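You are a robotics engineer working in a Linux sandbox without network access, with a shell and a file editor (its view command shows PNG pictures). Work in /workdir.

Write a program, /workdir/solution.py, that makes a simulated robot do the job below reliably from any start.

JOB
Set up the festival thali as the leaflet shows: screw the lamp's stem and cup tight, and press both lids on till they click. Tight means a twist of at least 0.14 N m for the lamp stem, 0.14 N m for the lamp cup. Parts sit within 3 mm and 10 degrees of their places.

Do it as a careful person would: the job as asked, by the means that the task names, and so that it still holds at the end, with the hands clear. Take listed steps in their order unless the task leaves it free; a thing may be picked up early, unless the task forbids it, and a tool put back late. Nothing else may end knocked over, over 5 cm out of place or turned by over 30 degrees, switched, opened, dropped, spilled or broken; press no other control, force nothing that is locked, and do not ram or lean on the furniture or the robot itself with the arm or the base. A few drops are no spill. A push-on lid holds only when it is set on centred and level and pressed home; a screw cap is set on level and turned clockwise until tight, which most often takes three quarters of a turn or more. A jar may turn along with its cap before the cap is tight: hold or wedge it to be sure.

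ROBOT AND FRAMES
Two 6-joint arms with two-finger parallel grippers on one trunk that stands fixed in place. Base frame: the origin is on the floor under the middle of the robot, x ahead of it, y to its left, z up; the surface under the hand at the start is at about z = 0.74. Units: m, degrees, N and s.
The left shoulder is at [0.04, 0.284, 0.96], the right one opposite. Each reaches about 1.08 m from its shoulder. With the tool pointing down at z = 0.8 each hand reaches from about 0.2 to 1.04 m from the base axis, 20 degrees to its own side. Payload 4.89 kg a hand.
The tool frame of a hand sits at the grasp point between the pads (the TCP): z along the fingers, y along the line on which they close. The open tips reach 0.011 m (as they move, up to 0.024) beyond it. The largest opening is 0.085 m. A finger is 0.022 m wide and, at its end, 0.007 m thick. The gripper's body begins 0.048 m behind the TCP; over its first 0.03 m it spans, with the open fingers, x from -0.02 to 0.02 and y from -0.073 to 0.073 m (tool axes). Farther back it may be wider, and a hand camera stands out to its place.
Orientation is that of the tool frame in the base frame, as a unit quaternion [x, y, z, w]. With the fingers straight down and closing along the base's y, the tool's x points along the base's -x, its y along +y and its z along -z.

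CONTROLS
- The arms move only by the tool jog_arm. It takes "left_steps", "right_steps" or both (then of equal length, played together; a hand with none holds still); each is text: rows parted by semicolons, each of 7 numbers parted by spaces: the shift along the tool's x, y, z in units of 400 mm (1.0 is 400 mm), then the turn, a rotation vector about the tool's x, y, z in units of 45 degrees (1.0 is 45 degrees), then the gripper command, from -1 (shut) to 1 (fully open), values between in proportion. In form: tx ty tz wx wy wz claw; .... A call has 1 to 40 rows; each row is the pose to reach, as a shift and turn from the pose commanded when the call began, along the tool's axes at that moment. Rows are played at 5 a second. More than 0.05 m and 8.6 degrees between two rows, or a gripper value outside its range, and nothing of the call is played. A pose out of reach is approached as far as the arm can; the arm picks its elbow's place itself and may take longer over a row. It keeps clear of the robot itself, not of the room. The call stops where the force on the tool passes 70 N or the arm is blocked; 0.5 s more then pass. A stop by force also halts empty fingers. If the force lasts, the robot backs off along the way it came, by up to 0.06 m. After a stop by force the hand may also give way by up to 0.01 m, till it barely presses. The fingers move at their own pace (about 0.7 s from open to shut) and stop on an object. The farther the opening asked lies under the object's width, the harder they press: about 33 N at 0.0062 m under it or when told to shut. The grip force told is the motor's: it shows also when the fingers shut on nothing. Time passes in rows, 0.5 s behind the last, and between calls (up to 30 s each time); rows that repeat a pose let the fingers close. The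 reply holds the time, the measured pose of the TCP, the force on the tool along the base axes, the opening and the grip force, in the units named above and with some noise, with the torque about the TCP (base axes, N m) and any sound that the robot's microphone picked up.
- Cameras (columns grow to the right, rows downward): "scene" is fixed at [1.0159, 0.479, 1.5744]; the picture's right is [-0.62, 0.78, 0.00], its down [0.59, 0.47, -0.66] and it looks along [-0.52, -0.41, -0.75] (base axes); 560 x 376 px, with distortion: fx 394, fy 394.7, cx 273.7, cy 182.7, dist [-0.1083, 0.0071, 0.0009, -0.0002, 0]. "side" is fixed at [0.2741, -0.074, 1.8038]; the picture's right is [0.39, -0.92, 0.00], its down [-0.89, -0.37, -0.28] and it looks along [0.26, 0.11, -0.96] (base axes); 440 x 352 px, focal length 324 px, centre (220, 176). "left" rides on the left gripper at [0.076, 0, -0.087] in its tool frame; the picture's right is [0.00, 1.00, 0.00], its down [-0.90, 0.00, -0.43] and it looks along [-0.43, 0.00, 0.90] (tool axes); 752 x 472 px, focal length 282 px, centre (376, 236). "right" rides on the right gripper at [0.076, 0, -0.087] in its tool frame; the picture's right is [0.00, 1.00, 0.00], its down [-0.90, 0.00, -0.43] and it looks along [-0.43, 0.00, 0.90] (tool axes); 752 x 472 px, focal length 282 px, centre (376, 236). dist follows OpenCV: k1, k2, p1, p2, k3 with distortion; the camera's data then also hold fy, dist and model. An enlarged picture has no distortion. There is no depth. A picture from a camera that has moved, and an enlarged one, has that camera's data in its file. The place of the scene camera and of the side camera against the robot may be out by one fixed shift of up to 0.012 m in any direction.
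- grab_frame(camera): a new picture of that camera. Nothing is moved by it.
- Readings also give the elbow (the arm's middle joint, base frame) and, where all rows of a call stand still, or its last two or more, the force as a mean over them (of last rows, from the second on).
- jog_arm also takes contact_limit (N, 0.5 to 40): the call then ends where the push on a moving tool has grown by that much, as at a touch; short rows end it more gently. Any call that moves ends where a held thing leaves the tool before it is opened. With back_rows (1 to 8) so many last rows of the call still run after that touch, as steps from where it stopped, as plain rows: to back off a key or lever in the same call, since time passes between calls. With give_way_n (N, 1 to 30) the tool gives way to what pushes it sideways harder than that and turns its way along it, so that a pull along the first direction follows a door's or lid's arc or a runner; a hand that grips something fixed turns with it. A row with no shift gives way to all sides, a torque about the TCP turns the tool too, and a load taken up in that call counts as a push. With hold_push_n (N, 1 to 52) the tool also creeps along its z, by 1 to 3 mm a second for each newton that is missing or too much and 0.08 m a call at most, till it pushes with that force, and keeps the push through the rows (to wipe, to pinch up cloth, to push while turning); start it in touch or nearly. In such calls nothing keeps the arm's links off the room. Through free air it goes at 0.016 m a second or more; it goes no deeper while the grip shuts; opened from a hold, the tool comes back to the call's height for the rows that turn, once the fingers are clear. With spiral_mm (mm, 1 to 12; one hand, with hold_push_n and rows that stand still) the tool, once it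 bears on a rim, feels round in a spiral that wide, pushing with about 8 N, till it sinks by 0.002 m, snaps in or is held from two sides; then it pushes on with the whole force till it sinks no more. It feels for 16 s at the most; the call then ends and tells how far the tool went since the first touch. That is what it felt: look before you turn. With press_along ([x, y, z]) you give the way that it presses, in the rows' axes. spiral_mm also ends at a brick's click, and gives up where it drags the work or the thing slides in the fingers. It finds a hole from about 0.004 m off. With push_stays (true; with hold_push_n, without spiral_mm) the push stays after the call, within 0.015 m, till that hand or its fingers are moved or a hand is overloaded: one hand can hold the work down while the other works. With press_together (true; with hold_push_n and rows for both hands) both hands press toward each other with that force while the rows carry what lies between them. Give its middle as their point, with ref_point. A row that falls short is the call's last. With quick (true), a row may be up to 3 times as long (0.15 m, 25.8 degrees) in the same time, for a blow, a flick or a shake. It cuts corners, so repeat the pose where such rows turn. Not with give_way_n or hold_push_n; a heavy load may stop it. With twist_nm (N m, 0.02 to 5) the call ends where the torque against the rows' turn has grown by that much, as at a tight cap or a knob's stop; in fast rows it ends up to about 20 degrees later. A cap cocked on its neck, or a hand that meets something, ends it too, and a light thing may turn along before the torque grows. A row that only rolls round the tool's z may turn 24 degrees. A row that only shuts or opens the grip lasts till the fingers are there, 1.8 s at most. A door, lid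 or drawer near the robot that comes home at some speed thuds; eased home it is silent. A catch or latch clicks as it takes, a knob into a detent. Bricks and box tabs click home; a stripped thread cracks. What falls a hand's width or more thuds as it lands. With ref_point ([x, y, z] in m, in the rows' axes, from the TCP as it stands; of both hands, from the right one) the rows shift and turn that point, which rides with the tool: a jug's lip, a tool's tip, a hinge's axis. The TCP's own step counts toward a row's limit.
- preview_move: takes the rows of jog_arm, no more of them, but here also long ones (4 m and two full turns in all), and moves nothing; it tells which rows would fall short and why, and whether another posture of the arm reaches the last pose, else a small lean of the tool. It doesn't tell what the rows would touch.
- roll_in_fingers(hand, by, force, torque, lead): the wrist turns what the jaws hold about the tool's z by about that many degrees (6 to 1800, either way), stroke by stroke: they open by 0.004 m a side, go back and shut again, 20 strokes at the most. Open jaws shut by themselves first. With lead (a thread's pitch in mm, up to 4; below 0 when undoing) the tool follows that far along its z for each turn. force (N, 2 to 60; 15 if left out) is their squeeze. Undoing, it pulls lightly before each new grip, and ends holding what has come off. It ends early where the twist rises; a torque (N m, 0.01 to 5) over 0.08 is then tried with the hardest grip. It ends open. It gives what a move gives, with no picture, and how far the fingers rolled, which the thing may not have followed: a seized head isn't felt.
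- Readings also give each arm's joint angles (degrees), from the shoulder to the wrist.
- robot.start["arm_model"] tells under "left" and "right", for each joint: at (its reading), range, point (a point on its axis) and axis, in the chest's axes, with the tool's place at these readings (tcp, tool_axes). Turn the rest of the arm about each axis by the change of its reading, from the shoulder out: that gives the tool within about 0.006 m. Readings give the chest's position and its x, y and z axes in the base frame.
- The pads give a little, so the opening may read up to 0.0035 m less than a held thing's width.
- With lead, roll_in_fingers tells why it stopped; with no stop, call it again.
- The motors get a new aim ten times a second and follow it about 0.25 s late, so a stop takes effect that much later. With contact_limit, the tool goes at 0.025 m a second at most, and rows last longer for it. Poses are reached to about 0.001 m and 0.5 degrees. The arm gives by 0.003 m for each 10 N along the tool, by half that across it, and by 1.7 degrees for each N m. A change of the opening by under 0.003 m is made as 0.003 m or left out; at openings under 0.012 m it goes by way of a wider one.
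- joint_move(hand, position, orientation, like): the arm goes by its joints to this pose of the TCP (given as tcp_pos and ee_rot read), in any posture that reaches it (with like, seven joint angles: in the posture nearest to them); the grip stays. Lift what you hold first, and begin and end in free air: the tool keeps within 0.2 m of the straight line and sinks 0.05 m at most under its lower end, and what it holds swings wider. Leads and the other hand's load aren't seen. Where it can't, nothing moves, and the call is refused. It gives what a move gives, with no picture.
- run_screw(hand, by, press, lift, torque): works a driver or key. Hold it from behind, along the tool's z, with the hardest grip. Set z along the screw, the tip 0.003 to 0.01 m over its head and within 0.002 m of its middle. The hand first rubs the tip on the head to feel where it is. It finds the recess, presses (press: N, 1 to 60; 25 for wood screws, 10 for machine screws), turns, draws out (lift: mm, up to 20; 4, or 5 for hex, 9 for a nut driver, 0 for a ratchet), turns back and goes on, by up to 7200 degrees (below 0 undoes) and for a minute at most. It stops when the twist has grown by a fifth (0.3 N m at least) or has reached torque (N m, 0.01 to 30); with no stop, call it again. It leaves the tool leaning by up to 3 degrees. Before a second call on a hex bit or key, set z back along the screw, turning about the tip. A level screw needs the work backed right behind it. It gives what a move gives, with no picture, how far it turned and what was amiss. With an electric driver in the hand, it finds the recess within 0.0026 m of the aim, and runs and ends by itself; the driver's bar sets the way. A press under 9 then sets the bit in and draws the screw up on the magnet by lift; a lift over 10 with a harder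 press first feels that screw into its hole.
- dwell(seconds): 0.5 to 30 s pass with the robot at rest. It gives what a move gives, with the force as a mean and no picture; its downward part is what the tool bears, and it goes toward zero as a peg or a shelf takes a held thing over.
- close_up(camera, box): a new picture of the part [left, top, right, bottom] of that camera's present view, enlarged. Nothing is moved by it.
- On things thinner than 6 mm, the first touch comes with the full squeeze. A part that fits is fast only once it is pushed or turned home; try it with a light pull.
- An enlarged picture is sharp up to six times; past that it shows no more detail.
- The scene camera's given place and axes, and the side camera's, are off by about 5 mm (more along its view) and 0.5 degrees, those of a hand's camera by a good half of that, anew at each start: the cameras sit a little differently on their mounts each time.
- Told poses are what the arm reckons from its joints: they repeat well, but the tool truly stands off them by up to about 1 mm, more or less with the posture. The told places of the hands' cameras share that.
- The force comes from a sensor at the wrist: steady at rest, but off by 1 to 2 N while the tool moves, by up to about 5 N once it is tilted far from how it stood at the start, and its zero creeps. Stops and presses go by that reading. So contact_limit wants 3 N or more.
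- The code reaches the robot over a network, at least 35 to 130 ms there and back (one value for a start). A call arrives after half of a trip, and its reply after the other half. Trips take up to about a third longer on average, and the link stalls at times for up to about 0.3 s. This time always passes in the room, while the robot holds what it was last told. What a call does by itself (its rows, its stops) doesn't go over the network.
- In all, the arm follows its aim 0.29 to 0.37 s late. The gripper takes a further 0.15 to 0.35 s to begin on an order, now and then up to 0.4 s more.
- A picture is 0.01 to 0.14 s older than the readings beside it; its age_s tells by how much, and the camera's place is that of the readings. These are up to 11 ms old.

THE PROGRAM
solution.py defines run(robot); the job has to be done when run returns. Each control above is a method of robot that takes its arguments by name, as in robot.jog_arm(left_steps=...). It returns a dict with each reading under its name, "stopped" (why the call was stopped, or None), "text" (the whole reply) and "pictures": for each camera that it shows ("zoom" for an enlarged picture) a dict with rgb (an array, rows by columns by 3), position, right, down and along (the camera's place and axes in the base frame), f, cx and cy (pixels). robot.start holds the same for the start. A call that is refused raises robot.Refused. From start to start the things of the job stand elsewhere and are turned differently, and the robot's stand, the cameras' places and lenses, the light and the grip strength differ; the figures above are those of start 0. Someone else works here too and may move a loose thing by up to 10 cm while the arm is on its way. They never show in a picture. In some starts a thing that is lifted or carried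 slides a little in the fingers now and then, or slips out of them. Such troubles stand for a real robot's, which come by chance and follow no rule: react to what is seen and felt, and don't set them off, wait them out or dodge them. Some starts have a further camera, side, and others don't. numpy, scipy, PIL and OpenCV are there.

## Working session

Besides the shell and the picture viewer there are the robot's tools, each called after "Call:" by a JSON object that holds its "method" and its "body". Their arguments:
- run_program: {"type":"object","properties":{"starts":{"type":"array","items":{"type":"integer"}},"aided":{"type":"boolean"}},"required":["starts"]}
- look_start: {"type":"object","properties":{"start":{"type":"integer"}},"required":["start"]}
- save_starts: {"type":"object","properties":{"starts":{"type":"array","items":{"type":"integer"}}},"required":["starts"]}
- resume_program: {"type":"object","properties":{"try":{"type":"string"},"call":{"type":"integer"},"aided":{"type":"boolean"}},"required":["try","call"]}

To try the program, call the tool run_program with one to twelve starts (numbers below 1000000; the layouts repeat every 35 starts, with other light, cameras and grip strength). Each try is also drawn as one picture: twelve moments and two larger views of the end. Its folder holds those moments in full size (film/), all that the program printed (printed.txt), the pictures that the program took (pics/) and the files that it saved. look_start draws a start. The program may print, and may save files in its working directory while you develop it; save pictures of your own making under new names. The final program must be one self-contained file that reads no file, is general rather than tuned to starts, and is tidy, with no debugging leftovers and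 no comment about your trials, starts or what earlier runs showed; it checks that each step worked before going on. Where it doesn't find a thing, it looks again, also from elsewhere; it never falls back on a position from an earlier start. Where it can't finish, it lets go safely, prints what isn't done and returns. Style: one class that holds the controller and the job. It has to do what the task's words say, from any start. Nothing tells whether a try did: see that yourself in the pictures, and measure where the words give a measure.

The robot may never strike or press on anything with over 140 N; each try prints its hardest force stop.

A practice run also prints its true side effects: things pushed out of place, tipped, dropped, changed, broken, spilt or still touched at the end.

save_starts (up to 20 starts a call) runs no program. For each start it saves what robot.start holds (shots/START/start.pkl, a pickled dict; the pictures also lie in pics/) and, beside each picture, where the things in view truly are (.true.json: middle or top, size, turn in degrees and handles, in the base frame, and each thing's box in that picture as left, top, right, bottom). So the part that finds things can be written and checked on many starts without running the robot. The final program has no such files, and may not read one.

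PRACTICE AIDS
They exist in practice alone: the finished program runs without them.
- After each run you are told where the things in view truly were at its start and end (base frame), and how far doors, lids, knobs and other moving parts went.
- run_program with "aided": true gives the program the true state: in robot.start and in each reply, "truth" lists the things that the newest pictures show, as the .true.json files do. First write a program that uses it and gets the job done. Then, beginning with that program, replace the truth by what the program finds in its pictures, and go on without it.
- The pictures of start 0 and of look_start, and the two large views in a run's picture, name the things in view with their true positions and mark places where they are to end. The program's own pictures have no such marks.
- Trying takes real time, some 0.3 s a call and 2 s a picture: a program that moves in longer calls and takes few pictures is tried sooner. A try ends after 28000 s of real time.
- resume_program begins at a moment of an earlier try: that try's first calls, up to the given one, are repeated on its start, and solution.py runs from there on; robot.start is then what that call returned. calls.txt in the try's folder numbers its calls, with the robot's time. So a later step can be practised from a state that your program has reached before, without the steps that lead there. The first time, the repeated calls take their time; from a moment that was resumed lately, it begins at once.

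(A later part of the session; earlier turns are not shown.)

Call:
{"method": "resume_program", "body": {"try": "020_start69", "call": 613}}

```text
start 69: the program ran to its end; ended at 1108 s after 3 calls; force stops 0; side effects: none; picture: runs/023_start69/film.png
truly, at the start (base frame, m): tea light middle [0.559, -0.076, 0.757], turned -96.0 degrees; powder pot middle [0.401, -0.25, 0.761], turned -104.0 degrees; rice pot middle [0.68, 0.356, 0.765], turned 171.0 degrees; copper urn middle [0.657, -0.151, 0.778], turned 43.0 degrees; leaf crown middle [0.484, 0.581, 0.762], turned 34.0 degrees; model coconut middle [0.557, -0.211, 0.775], turned -87.0 degrees; hand bell middle [0.491, -0.343, 0.753], turned -47.0 degrees; sweet bowl middle [0.637, 0.571, 0.751], turned 179.0 degrees; laddoo sweet middle [0.478, -0.19, 0.767], turned -52.0 degrees; lamp stem middle [0.571, 0.299, 0.764], turned 1.0 degrees; lamp cup middle [0.731, 0.44, 0.758], turned 51.0 degrees; powder pot lid middle [0.405, 0.438, 0.759], turned -148.0 degrees; rice pot lid middle [0.641, -0.274, 0.762], turned 168.0 degrees; thali plate middle [0.585, 0.12, 0.757], turned -90.0 degrees; green project board middle [0.575, 0.12, 0.744], turned -90.0 degrees; thali leaflet middle [0.879, 0.068, 0.873], turned -97.0 degrees
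truly, at the end (base frame, m): tea light middle [0.559, -0.076, 0.757], turned -96.0 degrees; powder pot middle [0.542, 0.194, 0.77], turned -68.0 degrees; rice pot middle [0.541, 0.046, 0.77], turned 144.0 degrees; copper urn middle [0.657, -0.151, 0.778], turned 43.0 degrees; leaf crown middle [0.484, 0.581, 0.762], turned 34.0 degrees; model coconut middle [0.557, -0.211, 0.775], turned -87.0 degrees; hand bell middle [0.491, -0.343, 0.753], turned -47.0 degrees; sweet bowl middle [0.628, 0.045, 0.765], turned 170.0 degrees; laddoo sweet middle [0.628, 0.045, 0.777], turned -22.0 degrees; lamp stem middle [0.499, 0.121, 0.784], turned -146.0 degrees; lamp cup middle [0.499, 0.121, 0.816], turned -133.0 degrees; powder pot lid middle [0.404, 0.437, 0.759], turned -145.0 degrees; rice pot lid middle [0.541, 0.046, 0.793], turned -166.0 degrees; green project board middle [0.575, 0.12, 0.744], turned -90.0 degrees; thali plate middle [0.585, 0.12, 0.757], turned -90.0 degrees
[398.6 440.4 783.2] 0.0441 0.0 [1.2, 0.0, -0.3] None []
[396.1 440.7 798. ]
[397.7 438.7 789.7] 0.0441 0.0 [0.4, 0.2, -0.3] None []
[390.1 441.4 832.5]
[390.8 441.1 832.4] 0.0441 0.0 [1.0, 0.3, -0.8] None []
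```

```bash
cd /workdir && wc -l src/* && cat src/a_head.py && cat dev/build.py && cat dev/ed.py
```

```text
   50 src/a_head.py
   61 src/b_parts.py
  305 src/c_geom.py
  429 src/d_vision.py
  180 src/e_plan.py
  861 src/f_class.py
 1886 total
"""Sets up the festival thali with two arms and their hand cameras.

Each part is known by its shape and paint, and is found by fitting that model to close-ups.
It is stood upright if it lies, measured again in the fingers, seated by feel and then looked at.

Lengths are in metres unless a table says millimetres. A pose is a 4 x 4 matrix. The frame of a
part has its origin in the middle of its foot and z along its axis.
"""
from functools import lru_cache
from itertools import combinations, product
from types import SimpleNamespace

import cv2
import numpy as np
from scipy.optimize import least_squares
from scipy.spatial.distance import cdist
from scipy.spatial.transform import Rotation

MM = 0.001
UP = np.array([0.0, 0.0, 1.0])
DOWN = np.diag([-1.0, 1.0, -1.0])

# ------------------------------------------------------------------------------------- the job

# The parts in the leaflet's order, in degrees and mm:
#   place    bearing of the part's place on the plate
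#   on       the part that carries it
#   foot     height of its foot over the plate's floor when it is home
#   short    how far short of home it is set down or let go
#   tips     height of the fingertips over its foot while it is held
#   squeeze  how far under its width the jaws are driven
#   fixing   screwed tight, pressed home, set down by feel, or eased in where the fingers cannot follow
COLUMNS = ("place", "on", "foot", "short", "tips", "squeeze", "fixing")
JOB = {name: SimpleNamespace(**dict(zip(COLUMNS, row))) for name, *row in [
    ("stem", 180, None, 0, 4.4, 23, 15, "screw"),
    ("cup", 180, "stem", 52.2, 4.4, 9, 15, "screw"),
    ("bowl", -60, None, 0, 0, 12, 15, "set"),
    ("rice pot", -120, None, 0, 0, 10, 15, "set"),
    ("powder pot", 120, None, 0, 0, 10, 15, "set"),
    ("laddoo", -60, "bowl", 4.3, 3.7, 15, 1.7, "ease"),
    ("rice lid", -120, "rice pot", 26, 2, 14.5, 15, "press"),
    ("powder lid", 120, "powder pot", 26, 2, 14.5, 15, "press"),
    ("bell", 60, None, 0, 0, 52, 15, "set"),
    ("urn", 0, None, 0, 0, 18, 15, "set"),
    ("tea light", 180, "cup", 65.3, 0, 7.5, 3, "set"),
    ("crown", 0, "urn", 49.5, 0, 15, 4, "set"),
    ("coconut", 0, "crown", 61, 3, 23, 8, "ease"),
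]}
LEAF_BEARING = -90
LEAST_TORQUE, GOOD_TORQUE, THREAD_PITCH = 0.14, 0.21, 0.001
import sys,glob
s=''.join(open(f).read() for f in sorted(glob.glob('/workdir/src/[a-z]_*.py')))
if sys.argv[1]!='final':
    s+=open('/workdir/dev/hooks.py').read()
    for f in sys.argv[2:]: s+='\n'+open(f).read()
compile(s,'solution.py','exec'); open('/workdir/solution.py','w').write(s); print(len(s.splitlines()),'lines')

def sub(path, old, new, count=1):
    s=open(path).read(); assert s.count(old)>=1, (path, old[:70]); open(path,'w').write(s.replace(old,new,count))
def between(path, start, end, new):
    s=open(path).read(); a=s.index(start); b=s.index(end,a+1); open(path,'w').write(s[:a]+new+s[b:])
A,B,C,V,P,F=['/workdir/src/'+n+'.py' for n in 'a_head b_parts c_geom d_vision e_plan f_class'.split()]
H='/workdir/dev/hooks.py'
```

```bash
cd /workdir && sed -n 1,420p src/f_class.py
```

```text
def rough_relief(ground, clouds, corner, margin):
    """A function that gives the height of ground and things under points, with a margin round the
    things. Outside the work area, whose near right corner is given, it rises like a wall."""
    cell, size = 0.002, np.array([700, 760])

    def cells(points):
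        return tuple(np.clip((points[:, :2] - corner) / cell + 1, 0, size + 1).astype(int).T)

    def widened(heights, by):
        return cv2.dilate(heights, cv2.getStructuringElement(cv2.MORPH_ELLIPSE, (2 * round(by / cell) + 1,) * 2))

    things = np.zeros(size + 2, np.float32)
    for cloud in clouds:
        np.maximum.at(things, cells(cloud), cloud[:, 2])
    level = np.float32(ground(corner + (np.indices(size).reshape(2, -1).T + 0.5) * cell)).reshape(size)
    heights = np.maximum(widened(level, margin / 2) + margin / 2, widened(things[1:-1, 1:-1], margin) + margin)
    heights = np.pad(heights, 1, constant_values=9)
    return lambda points: heights[cells(points)]


# ------------------------------------------------------------------------------ the controller

TABLE_HEIGHT, CEILING = 0.74, 1.3
OVERVIEWS = [(0.58, 0.05, 1.14), (0.48, 0.15, 1.16), (0.66, -0.05, 1.16)]
# Views of the plate that calibrate a hand's camera: yaw from the arm's direction, elevation, distance.
CALIBRATION = [(-70, 56, 0.3), (0, 74, 0.3), (70, 56, 0.3), (75, 68, 0.18), (-75, 68, 0.18)]
# Shifts of a hand's lookout, ahead and outward, for when a part is not found.
LOOKOUTS = [(0, 0), (0.13, 0.07), (-0.1, -0.08), (0.1, -0.12), (-0.08, 0.1)]
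FAST, CARRY, SLOW, CREEP = 0.04, 0.025, 0.004, 0.001
PLATE_SUPPORT, CERTAIN, ATTEMPTS = 0.3, 9, 8


class Thali:
    """The controller and the job. One hand works at a time while the other waits at its lookout."""

    def __init__(self, robot):
        self.robot, self.readings = robot, robot.start
        self.troubles = (RuntimeError, robot.Refused)
        self.arms = {hand: arm_of(robot.start, hand) for hand in SIDES}
        self.hand = "left"
        self.plate = self.board = self.easel = None
        self.plate_lost = False
        self.elbow_room = 0.703  # How far to the right of the board's middle the table ends at a wall.
        self.loose = {}  # Poses of the parts that stand about.
        self.seated = {}  # Poses, in the plate's frame, of the parts that were seen to be home.
        self.evidence = {}  # How well each loose part was recognised.
        self.fixed = set()  # Parts that were felt to be tight or heard to click.
        self.load = None  # What the working hand holds.
        self.upset = False  # Whether the plate has to be looked over.
        self.task, self.sounds = "preparing", ""
        self.attempt = 0  # How often the present step has failed.
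        self.random = np.random.default_rng(0)

    # ---------------------------------------------------------------------------------- the job

    def run(self):
        try:
            self.prepare()
            for _ in range(4 * len(JOB)):
                if self.upset or self.undone():
                    self.persist(self.advance)
        except self.troubles as trouble:
            print(f"Giving up: {trouble}")
        self.withdraw()
        print(f"Not done: {', '.join(self.undone())}." if self.undone() else "The thali is set up.")

    def persist(self, step, *arguments):
        """Does a step, and after a trouble lets go safely and tries anew."""
        for self.attempt in range(ATTEMPTS):
            try:
                if self.plate_lost:
                    self.find_plate()
                return step(*arguments)
            except self.troubles as trouble:
                print(f"{self.task}: {trouble}")
                self.let_go_safely()
        raise RuntimeError(f"{ATTEMPTS} attempts failed")

    def advance(self):
        """Installs the next part. After a part has fallen, and after the last, looks over the plate."""
        if self.upset:
            self.audit()
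        if self.undone():
            self.install(self.undone()[0])
            self.upset = not self.undone()

    def prepare(self):
        """Calibrates both cameras and finds the plate, the board, the leaflet's easel and the parts."""
        for self.hand in SIDES:
            self.glide(at_least(self.tool(), 1.15))
        self.glide(pose_of((0.5, -0.37, 1.15), DOWN))
        views = []
        for self.hand in SIDES:
            self.persist(self.calibrate)
            self.travel(self.lookout())
            views.append(self.look())
        self.find_furniture(views)
        for hand in SIDES:
            self.persist(self.survey, hand)

    def install(self, name):
        """Brings a part home, wherever and however it lies."""
        self.task = name
        self.locate(name)
        self.take_upright(name)
        if length((self.tool() - self.plate)[:2, 3]) < PLATE_RADIUS:
            self.sight_plate([self.look()])
        if not self.load_may_be_fast():
            self.fixed.discard(name)
            self.seat()
        if JOB[name].fixing == "screw":
            self.screw()
        elif JOB[name].fixing == "press":
            self.press()
        self.let_go()
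        self.confirm(name)

    def take_upright(self, name):
        """Takes a part along its axis with a hand that reaches its place. A part that lies, or that
        this hand cannot get at, is first stood elsewhere."""
        stuck = False
        for _ in range(6):
            mounter, spot = self.mounter(name), self.loose[name][:3, 3]
            if not stuck and reaches(self.arms[mounter], spot):
                self.use(mounter)
            self.inspect(name)
            upright = self.pick(name, mounting_grips(name))
            if upright and self.hand == self.mounter(name):
                return
            if upright or self.pick(name, shifting_grips(name)):
                self.set_aside()
                stuck = False
            elif stuck or abs(spot[1] - self.board[1, 3]) > 0.25:
                raise RuntimeError("no grip is clear")
            else:
                self.use(next(hand for hand in SIDES if hand != self.hand))
                stuck = True
        raise RuntimeError("it does not stay upright")

    def confirm(self, name):
        """Looks whether a part is home. If it is not, it counts as loose again."""
        self.task, home = name, self.home(name)
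        views = self.two_views(apply(home, shape_of(name).middle), 0.095)
        self.sight_plate(views)
        seen = self.sight_at_home(views, name)
        self.seated.pop(name, None)
        self.loose.pop(name, None)
        if not seen.sure:
            self.upset = True
            raise RuntimeError("it is not seen at its place")
        if not self.is_home(name, seen.pose) or JOB[name].fixing in ("screw", "press") and name not in self.fixed:
            self.loose[name], self.evidence[name] = seen.pose, CERTAIN
            raise RuntimeError("it is not home")
        self.seated[name] = inverse(self.plate) @ seen.pose

    def audit(self):
        """Looks over the whole plate, and closely at any part that does not show where it was left. A
        part that is covered is vouched for by the part on it."""
        self.task = "looking over the plate"
        views = self.two_views(self.plate[:3, 3] + 0.03 * UP, 0.125, 0.27)
        self.sight_plate(views)
        for name in reversed(JOB):
            if name in self.seated and (shape_of(name).leaves or not self.is_covered(name)):
                pose = self.plate @ self.seated[name]
                seen = follow(views, shape_of(name), [pose], 0.002, self.blockers(pose[:3, 3], name))
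                if not (seen.sure and self.is_home(name, seen.pose)):
                    self.confirm(name)
        self.upset = False

    def let_go_safely(self):
        """Sets down what the hand holds, frees the fingers and rises."""
        for way in (self.set_aside, self.put_down_here):
            try:
                if self.load and not self.load_may_be_fast():
                    way()
            except self.troubles as trouble:
                print(f"setting down: {trouble}")
        try:
            self.let_go()
        except self.troubles as trouble:
            print(f"letting go: {trouble}")

    def withdraw(self):
        try:
            self.travel(self.lookout())
        except self.troubles as trouble:
            print(f"withdrawing: {trouble}")

    # -------------------------------------------------------------------------- what is known

    def home(self, name, yaw=LEAF_BEARING):
        job = JOB[name]
        return self.plate @ pose_of(SEAT_CIRCLE * heading(job.place) + job.foot * MM * UP, turn(UP, yaw))

    def undone(self):
        return [name for name in JOB if name not in self.seated]

    def is_covered(self, name):
        foot = (self.plate @ self.seated[name])[:3, 3]
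        return any(pose[2, 3] > foot[2] + 0.002 for _, pose in self.blockers(foot, name, within=0.02))

    def is_home(self, name, pose):
        miss = inverse(self.home(name)) @ pose
        askew = abs(nearest_zero(bearing(miss[:3, 0]), 72)) if shape_of(name).leaves else 0
        return length(miss[:2, 3]) < 0.0024 and abs(miss[2, 3]) < 0.0024 and max(tilt_of(miss), askew) < 7

    def load_may_be_fast(self):
        """Whether the held part stands on its thread or its pot, so that it must not be lifted."""
        job, miss = JOB[self.load.name], inverse(self.home(self.load.name)) @ self.tool() @ self.load.pose
        return (job.fixing in ("screw", "press") and length(miss[:2, 3]) < 0.005 and tilt_of(miss) < 8
                and miss[2, 3] < job.short * MM + 0.002)

    def things(self, *without):
        """The names and poses of the known parts."""
        poses = {**self.loose, **{name: self.plate @ pose for name, pose in self.seated.items()}}
        return {name: pose for name, pose in poses.items() if name not in without}

    def blockers(self, point, *without, within=0.12):
        return [(shape_of(name), pose) for name, pose in self.things(*without).items()
                if length((pose[:3, 3] - point)[:2]) < within]

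    def ground(self, points):
        """The height of table, board or plate under points."""
        on_board = (abs((points[:, :2] - self.board[:2, 3]) @ self.board[:2, :2]) < BOARD_SIZE[:2] / 2).all(axis=1)
        out = np.linalg.norm(points[:, :2] - self.plate[:2, 3], axis=1)
        dish = np.interp(out, (0.124, 0.136), (PLATE_FLOOR, PLATE_RIM))
        top = self.plate[2, 3] - PLATE_FLOOR
        return top + np.where(out < PLATE_RADIUS, dish, np.where(on_board, 0, -BOARD_SIZE[2]))

    def relief(self, margin, *without):
        clouds = [apply(pose, shape_of(name).cloud) for name, pose in self.things(*without).items()]
        if self.easel is not None:
            clouds.append(apply(self.easel, easel_cloud()))
        return rough_relief(self.ground, clouds, self.board[:2, 3] - (0.9, self.elbow_room), margin)

    def lookout(self, ahead=0, outward=0):
        middle = self.board[:3, 3]
        return pose_of((middle[0] - 0.05 + ahead, middle[1] + SIDES[self.hand] * (0.38 + outward), 1.17), DOWN)

    def hand_for(self, point):
        return "left" if point[1] > self.board[1, 3] else "right"

    def mounter(self, name):
        """The hand that is to mount a part: the working one, unless only the other reaches its place."""
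        place = self.home(name)[:3, 3]
        return min(SIDES, key=lambda hand: (not reaches(self.arms[hand], place), hand != self.hand))

    def use(self, hand):
        if hand != self.hand:
            self.travel(self.lookout())
            self.hand = hand

    def chance(self, count=None):
        """Costs by chance, which make each new attempt differ more from the first."""
        return 0.25 * self.attempt * self.random.random(count)

    # ----------------------------------------------------------------------------------- looking

    def look(self, point=None, radius=None):
        """A view from the working hand: the whole picture, or a close-up of a ball round a point."""
        arm = self.arm
        if point is None:
            picture = self.robot.grab_frame(camera=self.hand)["pictures"][self.hand]
        else:
            whole = SimpleNamespace(camera=self.tool() @ arm.mount @ arm.fault, f=arm.f, centre=arm.size / 2)
            pixels = np.clip(project(whole, point + radius * BALL), 0, arm.size)
            box = [int(value) for value in (*pixels.min(axis=0), *pixels.max(axis=0))]
            picture = self.robot.close_up(camera=self.hand, box=box)["pictures"]["zoom"]
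        rgb = np.float32(picture["rgb"])
        return SimpleNamespace(rgb=rgb, f=picture["f"], centre=np.array([picture["cx"], picture["cy"]]) - 0.5,
                               inside=np.pad(np.ones_like(rgb[6:, 6:, 0]), 3), paints=None,
                               camera=camera_of(picture) @ arm.fault, board_colour=arm.board_colour,
                               tool=self.tool(), opening=self.read("gripper_width"))

    def two_views(self, point, radius, distance=0.2):
        """Close-ups of a point from two sides."""
        relief, hand, options = self.relief(0.015), hand_points(FULL_OPENING), []
        for yaw, elevation, far in product(range(-150, 151, 25), (65, 52, 40), (0, 0.05, 0.1)):
            tool = view_pose(self.arm.mount, point, yaw, elevation, distance + far)
            if overlap(self.arm, relief, tool, hand) < 0:
                cost = (posture(self.arm, tool).twist / 120) ** 2 + (65 - elevation) / 30 + 10 * far
                options.append((cost + self.chance(), tool, unit(point - (tool @ self.arm.mount)[:3, 3])))
        pairs = [(a[0] + b[0] + max(0, 34 - angle_between(a[2], b[2])) / 5, a[1], b[1])
                 for a, b in combinations(sorted(options, key=lambda option: option[0])[:30], 2)]
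        if not pairs:
            raise RuntimeError("there is no clear place to look from")
        views, start = [], self.tool()
        for tool in sorted(min(pairs, key=lambda pair: pair[0])[1:], key=lambda pose: length(pose - start)):
            self.arm.opening = FULL_OPENING
            self.travel(tool)
            views.append(self.look(point, radius))
        return views[::-1]

    def find_plate(self):
        """Searches the table for the plate, from high above."""
        for place in OVERVIEWS:
            if self.plate is None:
                self.glide(pose_of(place, DOWN))
            else:
                self.travel(pose_of(place, DOWN))
            middle = reddest_disc(self.look(), TABLE_HEIGHT + BOARD_SIZE[2] + PLATE_FLOOR)
            view = self.look(middle, 0.16)
            yaw = 0 if self.plate is None else bearing(self.plate[:3, 0])
            plate, support = fit_plate([view], pose_of(middle, turn(UP, yaw)), np.arange(-30, 30, 1.5), 0.02, ANY_WAY)
            if support > PLATE_SUPPORT:
                plate = stud_toward_gap(view, plate) if self.plate is None else plate
                self.plate = pose_of(plate[:3, 3], turn(UP, bearing(plate[:3, 0])))
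                self.plate_lost = False
                return
        raise RuntimeError("the plate is not found")

    def sight_plate(self, views):
        """Brings the plate's pose up to date."""
        blockers = self.blockers(self.plate[:3, 3], within=0.2)
        if self.load:
            blockers.append((shape_of(self.load.name), self.tool() @ self.load.pose))
        plate, support = fit_plate(views, self.plate, np.arange(-9, 9.1, 1.5), 0.018, blockers=blockers)
        self.plate_lost = support < PLATE_SUPPORT
        if self.plate_lost:
            raise RuntimeError("the plate is not where it was")
        self.plate = plate

    def calibrate(self):
        """Finds how the working hand's camera truly sits, from views of the plate."""
        self.arm.fault = np.eye(4)
        if self.plate is None or self.attempt:
            self.find_plate()
            self.board = pose_of(self.plate[:3, 3] - PLATE_FLOOR * UP)
        views, plates = [], []
        for yaw, elevation, distance in CALIBRATION:
            yaw += bearing(self.plate[:3, 3] - self.arm.base)
            self.travel(view_pose(self.arm.mount, self.plate[:3, 3], yaw, elevation, distance, above=12))
            view = self.look(self.plate[:3, 3], 0.14)
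            plate, support = fit_plate([view], self.plate, (-1.5, 0, 1.5), 0.016, ANY_WAY)
            if support > PLATE_SUPPORT:
                views.append(view)
                plates.append(plate)
        if len(views) < 4:
            raise RuntimeError("the plate is not seen clearly")
        self.arm.fault, self.plate, disagreement = solve_mount(views, plates)
        if disagreement > 0.003:
            raise RuntimeError("the views of the plate disagree")

    def find_furniture(self, views):
        """Finds board and easel, and the board's colour for each camera, in the views from the lookouts."""
        for view in views:
            view.rgb = cv2.GaussianBlur(view.rgb, (0, 0), 0.6)
            with_edges(view, 0.0018)
        guess = pose_of(self.plate[:3, 3] - PLATE_FLOOR * UP)
        self.board = fit_outline(views, board_outline(), guess, 0.05, range(-5, 6))[0]
        self.easel = fit_outline(views, easel_outline(), shifted(guess, (0.32, 0, -BOARD_SIZE[2])), 0.11,
                                 range(-24, 25, 2))[0]
        for (hand, side), view in zip(SIDES.items(), views):
            spots = np.array(list(product(np.linspace(-0.14, 0.14, 15), side * np.linspace(0.15, 0.38, 12), [0])))
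            colours = sample(view.rgb, project(view, apply(self.board, spots)))
            self.arms[hand].board_colour = np.median(colours, axis=0)

    def survey(self, hand, shift=(0, 0)):
        """Looks over a hand's side: forgets the parts that are gone, and names what stands out. Gives
        the spots where something did."""
        self.use(hand)
        self.arm.opening = FULL_OPENING
        self.travel(self.lookout(*shift))
        view = self.look()
        for name, pose in list(self.loose.items()):
            paint, area = paint_support([view], shape_of(name), pose, self.blockers(pose[:3, 3], name))
            if self.hand_for(pose[:3, 3]) == hand and area > 1e-4 and paint < 0.1:
                del self.loose[name]
        covers = [apply(self.plate, PLATE_RADIUS * heading(np.arange(0, 360, 5)) + 0.006 * UP),
                  apply(self.easel, easel_cloud()[::7])]
        covers += [apply(pose, shape_of(name).cloud) for name, pose in self.things().items()]
        spots = np.array([ray_to_level(view, pixel, self.board[2, 3] + 0.012)
                          for pixel in stand_outs(view, covers)]).reshape(-1, 3)
        ahead, outward = ((spots - self.board[:3, 3])[:, :2] * (1, SIDES[hand])).T
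        near = (ahead > -0.21) & (ahead < 0.42) & (outward > -0.03) & (outward < 0.68)
        spots = spots[near & in_sight(view, spots)][:14] if len(spots) else spots
        if len(self.things()) < len(JOB):
            self.identify(spots)
        return spots

    def identify(self, spots):
        """Tries the parts at these spots. A sighting replaces a weaker one of the same part."""
        known = {name: self.evidence[name] if name in self.loose else 0 for name in self.undone()}
        sightings = []
        for spot in spots:
            view = self.look(spot, 0.064)
            sightings += [(name, recognise([view], shape_of(name), spot, self.ground, 0.014, self.blockers(spot)))
                          for name in known if known[name] < CERTAIN and paint_share(view, shape_of(name), spot) > 0.12]
        for name, sighting in sorted(sightings, key=lambda pair: -pair[1].evidence):
            if sighting.evidence > known[name] and self.is_credible(name, sighting):
                self.loose[name] = sighting.pose
                known[name] = self.evidence[name] = sighting.evidence

    def is_credible(self, name, sighting):
        """Whether a sighting is good enough, and not of some other known part."""
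        middle = apply(sighting.pose, shape_of(name).middle)
        return sighting.sure and sighting.paint > 0.1 and all(
            length(apply(pose, shape_of(other).middle) - middle) > 0.024 for other, pose in self.things(name).items())

    def sight_at_home(self, views, name):
        """The likeliest sighting of a part at its place, be it seated or askew."""
        shape, home = shape_of(name), self.home(name)
        blockers = self.blockers(home[:3, 3], name)
        seen = follow(views, shape, [home], 0.006, blockers)
        askew = recognise(views, shape, apply(home, shape.middle), lambda points: points[:, 2] * 0 + home[2, 3],
                          0.02, blockers)
        return seen if seen.sure and askew.evidence < seen.evidence + 0.3 else askew

    def adopt(self, name, sightings):
        """Takes the best of these sightings for a lost part, if any is good."""
        best = max(sightings, key=lambda sighting: sighting.evidence * sighting.sure, default=None)
        if best and best.sure and best.evidence > 0.4:
            self.loose[name], self.evidence[name] = best.pose, best.evidence

    def search_plate(self, name):
        """Looks for a part that may have fallen on the plate."""
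        shape, middle = shape_of(name), self.plate[:3, 3] + 0.015 * UP
        views = self.two_views(middle, 0.17, 0.3)
```

```bash
cd /workdir && sed -n 420,861p src/f_class.py
```

```text
        views = self.two_views(middle, 0.17, 0.3)
        self.sight_plate(views)
        spots = [middle + (x, y, 0) for x, y in product(np.linspace(-0.15, 0.15, 11), repeat=2) if np.hypot(x, y) < 0.16]
        shares = [max(paint_share(view, shape, spot) for view in views) for spot in spots]
        sightings = [recognise(views, shape, spot, self.ground, 0.018, self.blockers(spot))
                     for spot, share in zip(spots, shares) if share > 0.08]
        self.adopt(name, [self.sight_at_home(views, name)] + [seen for seen in sightings if self.is_credible(name, seen)])

    def search_closely(self, name, spots):
        """Looks from near by at spots where something stands out that could not be named."""
        for spot in spots[:4]:
            if name not in self.loose and not self.blockers(spot, within=0.02):
                views = self.two_views(spot, 0.07)
                seen = recognise(views, shape_of(name), spot, self.ground, 0.02, self.blockers(spot))
                self.adopt(name, [seen] * self.is_credible(name, seen))

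    def locate(self, name):
        """Finds a part and makes the hand on its side the working one."""
        first = self.hand_for(self.loose[name][:3, 3]) if name in self.loose else self.hand
        shifts = np.roll(LOOKOUTS, -(self.attempt // 2), axis=0)
        for number, (shift, hand) in enumerate(product(shifts, sorted(SIDES, key=lambda hand: hand != first))):
            spots = self.survey(hand, shift)
            if name not in self.loose and number in (1, 7):
                self.search_plate(name)
            if name not in self.loose and number in (4, 5):
                self.search_closely(name, spots)
            if name in self.loose:
                return self.use(self.hand_for(self.loose[name][:3, 3]))
        raise RuntimeError("it is not found")

    def inspect(self, name):
        """Measures a loose part closely."""
        shape = shape_of(name)
        middle = apply(self.loose[name], shape.middle)
        views = self.two_views(middle, 0.062)
        seen = recognise(views, shape, middle, self.ground, 0.016, self.blockers(middle, name))
        if not seen.sure:
            seen = follow(views, shape, [self.loose[name]], 0.004, self.blockers(middle, name))
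        if not seen.sure:
            del self.loose[name]
            raise RuntimeError("it is not where it was")
        self.loose[name], self.evidence[name] = seen.pose, CERTAIN

    def sight_load(self):
        """Measures how the part sits in the fingers, and tells whether it could. One camera judges
        range poorly, so the first measure, whose range is known, corrects the later ones."""
        load, shape = self.load, shape_of(self.load.name)
        pose = self.tool() @ load.pose
        view = self.look(apply(pose, shape.middle), 0.05)
        guesses = [turned(pose, turn(view.tool[:3, 1], angle), view.tool[:3, 3] + 0.012 * view.tool[:3, 2])
                   for angle in (0, -7, 7, -14, 14, -22, 22, -30, 30)]
        seen = follow([view], shape, guesses, 0.008, self.blockers(pose[:3, 3]))
        middle = apply(seen.pose, shape.middle)
        sight = unit(middle - view.camera[:3, 3])
        if load.bias is None:
            load.bias = seen.sure * np.clip((apply(pose, shape.middle) - middle) @ sight, -0.002, 0.002)
        if seen.sure:
            load.pose = inverse(view.tool) @ shifted(seen.pose, load.bias * sight)
        return seen.sure

    # ---------------------------------------------------------------------------------- handling

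    def plan_grip(self, name, grips):
        """The best of these grips that is clear: the grip, its tool pose and the opening to come in with."""
        shape, pose = shape_of(name), self.loose[name]
        if not shape.leaves:
            pose = pose_of(pose[:3, 3], turn(UP, bearing(pose[:3, 2])) @ turn((0, 1, 0), tilt_of(pose)))
        options, turns = [], pose @ spins(shape)
        for grip in grips:
            tools = turns @ grip.tool
            leans, slopes = np.degrees(np.arccos(np.clip(-tools[:, 2, 2], -1, 1))), abs(tools[:, 2, 1])
            costs = grip.cost + (leans / 50) ** 2 + 2 * slopes + (tools[:, 0, 0] + 1) / 5 + self.chance(len(tools))
            options += [(costs[k], grip, tools[k]) for k in np.flatnonzero(leans < MOST_LEAN)]
        tight, snug = (self.relief(margin, name, *carriers(name, self.seated)) for margin in (0.0012, 0.003))
        roomy, best = self.relief(0.01, name), (np.inf, None)
        for cost, grip, tool in sorted(options, key=lambda option: option[0]):
            if cost > best[0]:
                break
            way = [shifted(tool, -back * tool[:3, 2]) for back in (0, 0.02, 0.045, 0.07)]
            for relief, spare, penalty in ((tight, 0.005, 5), (snug, 0.009, 0.6), (snug, 0.018, 0)):
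                opening = min(grip.width + spare, FULL_OPENING)
                hand = hand_points(grip.width, opening)
                if any(overlap(self.arm, relief, step, hand) > 0 for step in way):
                    break
                penalty += 0.8 * (overlap(self.arm, roomy, shifted(tool, 0.005 * UP), hand) > 0)
                best = min(best, (cost + penalty, (grip, tool, opening)), key=lambda pair: pair[0])
        return best[1]

    def pick(self, name, grips):
        """Closes the fingers on a loose part. Tells whether any of the grips was clear."""
        plan = self.plan_grip(name, grips)
        if plan is None:
            return False
        grip, tool, opening = plan
        shape, pose, relief = shape_of(name), self.loose[name], self.relief(0.008)
        for back in np.arange(0.02, 0.1, 0.01):
            before = shifted(tool, -back * tool[:3, 2])
            if overlap(self.arm, relief, before, hand_points(opening)) < 0:
                break
        self.arm.opening = opening
        self.travel(before)
        self.glide(before, exact=True)
        middle = apply(pose, shape.middle)
        seen = follow([self.look(middle, 0.055)], shape, [pose], 0.003, self.blockers(middle, name))
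        if not seen.sure or length(apply(seen.pose, shape.middle) - middle) > 0.004:
            raise RuntimeError("it has moved")
        if self.move(way_between(self.arm, self.tool(), tool, SLOW), contact_limit=5):
            raise RuntimeError("the fingers met something")
        self.glide(tool, exact=True)
        self.close(name, grip.width)
        self.sounds = ""
        self.load = SimpleNamespace(name=name, pose=inverse(self.tool()) @ self.loose.pop(name), bias=None, grip=grip,
                                    width=self.read("gripper_width"), force=self.read("finger_force"))
        self.sight_load()
        return True

    def close(self, name, width):
        """Closes the jaws on a part, softly where it calls for that, and checks that it is there."""
        squeeze = JOB[name].squeeze * MM
        for _ in range(4):
            if squeeze < 0.005:
                self.grip(width - squeeze + 0.006)
            self.grip(width - squeeze)
            if squeeze > 0.005 or self.read("finger_force") > 2:
                break
            squeeze += 0.0006
        if abs(self.read("gripper_width") - width) > 0.004 or self.read("finger_force") < 1.5:
            raise RuntimeError("the jaws do not feel it")

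    def let_go(self):
        """Opens the jaws and draws the hand back."""
        load, self.load = self.load, None
        if self.read("finger_force") > 1:
            spare = 0.003 if load and JOB[load.name].fixing == "ease" else 0.009
            self.grip(max(self.arm.opening + 0.004, self.read("gripper_width") + spare))
        if load:
            self.loose[load.name] = self.tool() @ load.pose
        tool = self.tool()
        hand = apply(tool, hand_points(self.read("gripper_width")))
        if self.board is not None and (self.relief(0.015)(hand) > hand[:, 2]).any():
            self.glide(shifted(tool, -0.015 * tool[:3, 2]), SLOW)
            self.glide(shifted(tool, -0.05 * tool[:3, 2]), CARRY)

    def plan_release(self, targets, *without):
        """Of these poses for the held part, each with a cost, the best that leaves the hand room."""
        tight, roomy = self.relief(0.003, *without), self.relief(0.01, *without)
        hand, to_tool = hand_points(self.load.width, self.load.width + 0.009), inverse(self.load.pose)
        best = (np.inf, None)
        for cost, target in sorted(targets, key=lambda pair: pair[0]):
            if cost > best[0]:
                break
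            tool = target @ to_tool
            way = [shifted(tool, -back * tool[:3, 2]) for back in (0, 0.025, 0.05)] + [shifted(tool, 0.05 * UP)]
            if all(overlap(self.arm, tight, step, hand) < 0 for step in way):
                cost += (posture(self.arm, tool).twist / 150) ** 2 + self.chance()
                cost += overlap(self.arm, roomy, shifted(tool, 0.005 * UP), hand) > 0
                best = min(best, (cost, target), key=lambda pair: pair[0])
        if best[1] is None:
            raise RuntimeError("there is no room for the hand")
        return best[1]

    def attitude_to_rest(self):
        """The held part's attitude for setting down, turned as the hand needs it."""
        grip, held = self.load.grip, self.load.pose[:3, :3]
        planned = inverse(grip.tool)[:3, :3]
        twin = swing(planned[:, 2], held[:, 2]) @ planned
        return (np.eye(3) if grip.rest is None else grip.rest) @ twin.T @ held

    def set_aside(self):
        """Sets the held part down on a free, flat spot that the hand which is to mount it reaches."""
        shape, start, mounter = shape_of(self.load.name), self.tool(), self.arms[self.mounter(self.load.name)]
        attitude = self.attitude_to_rest()
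        others = [apply(pose, shape_of(name).cloud)[:, :2] for name, pose in self.things().items()]
        others = np.vstack(others + [apply(self.plate, PLATE_RADIUS * heading(np.arange(0, 360, 3)))[:, :2]])
        grid = product(np.linspace(-0.12, 0.12, 13), SIDES[self.hand] * np.linspace(0.06, 0.36, 16), [0])
        spots = apply(self.board, np.array(list(grid)))
        rooms = cdist(spots[:, :2], others).min(axis=1) - shape.radius
        targets = []
        for spot, room in zip(spots, rooms):
            if room > 0.012 and length((spot - self.plate[:3, 3])[:2]) > PLATE_RADIUS and reaches(mounter, spot):
                cost = 30 * max(0, 0.05 - room) + 2 * length((spot - start[:3, 3])[:2])
                pose = pose_of(spot - attitude @ shape.middle, attitude)
                pose = shifted(pose, -gap(shape, pose, self.ground) * UP)
                targets += [(cost, turned(pose, turn(UP, yaw), spot)) for yaw in range(0, 360, 30)]
        target = self.plan_release(targets)
        self.carry(shifted(target, 0.015 * UP) @ inverse(self.load.pose))
        self.sight_load()
        pose = self.tool() @ self.load.pose
        lean = swing(pose[:3, 2], target[:3, 2])
        if angle_between(pose[:3, 2], target[:3, 2]) < 20:
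            self.glide(turned(self.tool(), lean, pose[:3, 3]), SLOW)
        self.put_down_here()

    def put_down_here(self):
        """Lowers the held part till it touches, and lets go."""
        height = gap(shape_of(self.load.name), self.tool() @ self.load.pose, self.ground)
        start = self.tool()
        if height < 0.012 or not self.feel(shifted(start, (0.008 - height) * UP), SLOW):
            self.feel(shifted(start, -(height + 0.003) * UP), CREEP)
        self.let_go()

    def seat(self):
        """Carries the held part to its place and lowers it till it sits."""
        load, job, shape = self.load, JOB[self.load.name], shape_of(self.load.name)
        stack = carriers(load.name, self.seated)
        mouth = max([RING_HEIGHT, *((self.seated[name][2, 3] + shape_of(name).height) for name in stack)])
        hover = max(mouth - job.foot * MM, 0.009) + 0.01
        homes = self.home(load.name) @ spins(shape)
        if job.on and shape_of(job.on).leaves:
            across = bearing(inverse(load.pose)[:3, 1])
            leaf = bearing(self.seated[job.on][:3, 0])
            homes = [self.home(load.name, leaf + yaw - across) for yaw in range(0, 360, 36)]
        target = self.plan_release([(0, shifted(home, job.short * MM * UP)) for home in homes], *stack)
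        yaw = bearing((inverse(self.plate) @ target)[:3, 0])

        def goal(above):
            home = self.home(load.name, yaw)
            if job.on:
                home[:2, 3] = (self.plate @ self.seated[job.on])[:2, 3]
            return shifted(home, (job.short * MM + above) * UP) @ inverse(load.pose)

        self.carry(goal(hover))
        for _ in range(3):
            if not self.sight_load():
                raise RuntimeError("it is not seen clearly in the fingers")
            self.sight_plate([self.look()])
            self.check_grip()
            self.glide(goal(hover - 0.004), SLOW, exact=True)
            if self.lower(goal(0)):
                return
            self.glide(goal(hover), SLOW)
        raise RuntimeError("it does not go in")

    def check_grip(self):
        """A part that has slid far in the fingers has to be taken anew."""
        tips = apply(inverse(self.load.pose), (0, 0, tip_reach(self.load.width)))
        deeper = JOB[self.load.name].tips * MM - tips[2]
        if deeper > 0.002 or angle_between(self.load.pose[:3, 2], -UP) > 8 or length(tips[:2]) > 0.007:
            raise RuntimeError("it has slid in the fingers")

    def lower(self, goal):
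        """Lowers the held part by feel. Tells whether it came down as far as the goal."""
        if JOB[self.load.name].fixing == "ease":
            self.feel(goal, CREEP, limit=3)
        else:
            self.feel(shifted(goal, -0.003 * UP), CREEP)
            if self.tool()[2, 3] - goal[2, 3] > 0.002:
                self.jog([np.zeros(6)] * 3, hold_push_n=8, spiral_mm=3)
        return self.tool()[2, 3] - goal[2, 3] < 0.002

    def press(self):
        """Presses the held lid on, harder and harder, till it clicks."""
        name = self.load.name
        for force in (2, 12, 20, 28, 36, 44, 52):
            self.jog([np.zeros(6)] * 8, hold_push_n=force)
            if "snap" in self.sounds or "click" in self.sounds:
                self.fixed.add(name)
            if name in self.fixed:
                break
        self.jog([np.zeros(6)] * 8, hold_push_n=2)
        if name not in self.fixed:
            self.set_aside()
            raise RuntimeError("it does not click")

    def screw(self):
        """Turns the held part clockwise, stroke by stroke, till it is tight."""
        load, self.load = self.load, None
        foot = self.loose[load.name] = self.tool() @ load.pose
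        place = foot[:3, 3] + (JOB[load.name].tips * MM + tip_reach(load.grip.width)) * UP
        zeros = []
        for _ in range(9):
            self.grip(load.width + 0.014)
            start = pose_of(place, DOWN)
            start = start @ pose_of(axes=turn(UP, -MOST_TWIST - posture(self.arm, start).twist))
            self.roll(-MOST_TWIST - self.twist(), 23)
            self.glide(start, exact=True)
            zeros.append(self.torque())
            self.close(load.name, load.grip.width)
            if self.roll(2 * MOST_TWIST - 40, 12, THREAD_PITCH, twist_nm=0.1) and self.tighten(np.mean(zeros)):
                self.fixed.add(load.name)
                return
            place[2] -= THREAD_PITCH * (self.twist() + MOST_TWIST) / 360
        load.pose = inverse(self.tool()) @ self.loose.pop(load.name)
        self.load = load
        self.set_aside()
        raise RuntimeError("the thread does not take")

    def tighten(self, zero):
        """Turns on in small steps, and at last bears down to hold the plate. Tells whether the torque
        shows the part to be tight."""
        torques = []
        for step in range(12):
            self.roll(3, 3, **({"hold_push_n": 10} if step > 6 else {}))
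            torques.append(self.torque() - zero)
            if step and not 0.04 < np.mean(torques[-2:]) < GOOD_TORQUE:
                break
        return np.mean(torques[-2:]) > LEAST_TORQUE + 0.025

    # ------------------------------------------------------------------------------------ moving

    @property
    def arm(self):
        return self.arms[self.hand]

    def read(self, name):
        return self.readings[f"{self.hand}_{name}"]

    def tool(self):
        return tool_of(self.readings, self.hand)

    def twist(self):
        return posture(self.arm, self.tool()).twist

    def torque(self):
        """The torque against a clockwise turn, as the mean of the last reading and a new one."""
        last = self.read("ft_torque")[2]
        self.readings = self.robot.dwell(seconds=0.5)
        return (last + self.read("ft_torque")[2]) / 2

    def jog(self, rows, **options):
        """Plays rows of shifts and turns along the tool's axes. Tells why they were stopped, if they were."""
        claw = 2 * np.clip(self.arm.opening / FULL_OPENING, 0, 1) - 1
        steps = "; ".join(" ".join(f"{value:.5f}" for value in (*row[:3] / 0.4, *row[3:] / 45, claw)) for row in rows)
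        self.readings = self.robot.jog_arm(**{f"{self.hand}_steps": steps}, **options)
        self.sounds += self.readings["text"].partition("heard")[2]
        load = self.load
        if load and (self.read("gripper_width") < load.width - 0.005 or self.read("finger_force") < 0.3 * load.force):
            pose = self.tool() @ load.pose
            self.loose[load.name] = shifted(pose, -gap(shape_of(load.name), pose, self.ground) * UP)
            self.load, self.upset = None, True
            self.grip(load.width + 0.009)
            raise RuntimeError("it slipped out of the fingers")
        return self.readings["stopped"]

    def grip(self, opening):
        self.arm.opening = opening
        self.jog([np.zeros(6)] * 3)

    def roll(self, degrees, pace, pitch=0.0, **options):
        """Turns the tool about its own axis, following a thread of this pitch."""
        angles = np.linspace(0, degrees, int(abs(degrees) / pace) + 2)[1:]
        rows = [np.array([0, 0, pitch * angle / 360, 0, 0, angle]) for angle in [*angles, degrees]]
        return self.jog(rows, **options)

    def move(self, poses, **options):
        """Takes the tool through poses, one row each. A load is checked every few rows."""
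        chunk = 5 if self.load and length((poses[-1] - self.tool())[:3, 3]) > 0.03 else 22
        for first in range(0, len(poses), chunk):
            steps = inverse(self.tool()) @ np.array(poses[first:first + chunk])
            rows = np.hstack([steps[:, :3, 3], Rotation.from_matrix(steps[:, :3, :3]).as_rotvec(degrees=True)])
            stopped = self.jog([*rows, rows[-1]], **options)
            if stopped:
                return stopped
        return None

    def feel(self, goal, pace, limit=4):
        """Goes straight toward the goal till it touches something. Tells whether it did."""
        return bool(self.move(way_between(self.arm, self.tool(), goal, pace), contact_limit=limit))

    def follow_way(self, poses, **options):
        """Goes through the poses. An arm that is blocked goes back a little and keeps off the wall."""
        start = self.tool()
        stopped = self.move(poses, **options)
        if stopped and "blocked" in stopped:
            self.elbow_room -= 0.015
            passed = [start, *poses][:np.argmin([length(pose - self.tool()) for pose in poses]) + 1]
            self.move(way_between(self.arm, self.tool(), passed[-2:][0], CARRY))
        miss = inverse(poses[-1]) @ self.tool()
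        if stopped or length(miss[:3, 3]) > 0.008 or tilt_of(miss) > 4:
            raise RuntimeError(stopped or "the arm fell short")

    def glide(self, goal, pace=FAST, exact=False):
        """Goes straight to the goal."""
        if not exact or length((goal - self.tool())[:3, 3]) > 0.0003 or length(goal - self.tool()) > 0.005:
            self.follow_way(way_between(self.arm, self.tool(), goal, pace))
        for _ in range(2 * exact):
            if length((goal - self.tool())[:3, 3]) > 0.0003:
                self.follow_way([goal])

    def detours(self, goal):
        """Lists of points by which the way to the goal may lead: none, one on the board, or round the plate."""
        start, routes = self.tool(), [[]]
        if length((goal - start)[:2, 3]) > 0.1:
            grid = product((-0.12, -0.04, 0.04, 0.12), np.linspace(-0.36, 0.36, 9), [0])
            routes += [[spot] for spot in apply(self.board, list(grid))]
            entry = bearing((goal - self.plate)[:2, 3])
            routes += [self.plate[:3, 3] + 0.175 * heading(entry + step * np.arange(count, -1, -1))
                       for step, count in product((-35, 35), range(5 * bool(self.load)))]
        return [[np.append(spot[:2], (start[2, 3] + goal[2, 3]) / 2) for spot in route] for route in routes]

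    def travel(self, goal):
        """Takes the empty hand to the goal, over everything in the way and no higher than that takes."""
        start, relief, best = self.tool(), self.relief(0.018), (np.inf, None, None)
        points = hand_points(self.read("gripper_width"), self.arm.opening)
        for vias in self.detours(goal):
            poses = [start, *way_between(self.arm, start, goal, 0.015, vias)]
            toll, level = 0.2 * stretches(poses).sum() + 0.005 * len(vias), min(start[2, 3], goal[2, 3])
            for height in heights_needed(self.arm, relief, poses, points):
                level = max(level, height)
                if level + toll > best[0]:
                    break
            best = min(best, (level + toll, level, vias), key=lambda option: option[0])
        _, level, vias = best
        if level is None or level > CEILING:
            raise RuntimeError("there is no clear way")
        corners = [start, at_least(start, level), at_least(goal, level), goal]
        vias = [np.append(via[:2], (corners[1][2, 3] + corners[2][2, 3]) / 2) for via in vias]
        legs = [way_between(self.arm, a, b, FAST, through)
                for a, b, through in zip(corners, corners[1:], ((), vias, ())) if length(a - b) > 1e-4]
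        if legs:
            self.follow_way([pose for leg in legs for pose in (*leg, leg[-1])][:-1])

    def carry(self, goal):
        """Takes the load to the goal: slowly, low, and if it can neither over the plate nor along the
        table's edge."""
        start, relief, options = self.tool(), self.relief(0.014), []
        points = np.vstack([hand_points(self.load.width), apply(self.load.pose, shape_of(self.load.name).cloud)])
        for vias in self.detours(goal):
            poses = np.array([start, *way_between(self.arm, start, goal, 0.015, vias)])
            needs = np.array([*heights_needed(self.arm, relief, poses, points)]) + 0.008
            needs[[0, -1]] = np.maximum(needs[[0, -1]], poses[[0, -1], 2, 3])
            apart = abs(np.subtract.outer(*[np.arange(len(poses))] * 2))
            poses[:, 2, 3] = np.max(needs - 0.012 * np.maximum(apart - 1, 0), axis=1)
            if poses[:, 2, 3].max() < CEILING:
                foot = (poses @ self.load.pose)[1:, :3, 3] - self.plate[:3, 3]
                risk = 0.05 + foot[:, 2] + 0.12 * (np.hypot(*foot.T[:2]) < PLATE_RADIUS) + 0.15 * (foot[:, 0] < -0.16)
                options.append((risk @ stretches(poses), poses))
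        if not options:
            raise RuntimeError("there is no clear way")
        poses = min(options, key=lambda option: option[0])[1]
        way = [*way_between(self.arm, start, poses[0], 0.015), *poses[1:], *way_between(self.arm, poses[-1], goal, 0.015)]
        self.follow_way(way, contact_limit=5 + angle_between(start[:3, 2], goal[:3, 2]) / 10)


def carriers(name, seated):
    """The seated parts under a part's place."""
    below = JOB[name].on
    return [below, *carriers(below, seated)] if below in seated else []


def run(robot):
    Thali(robot).run()
```

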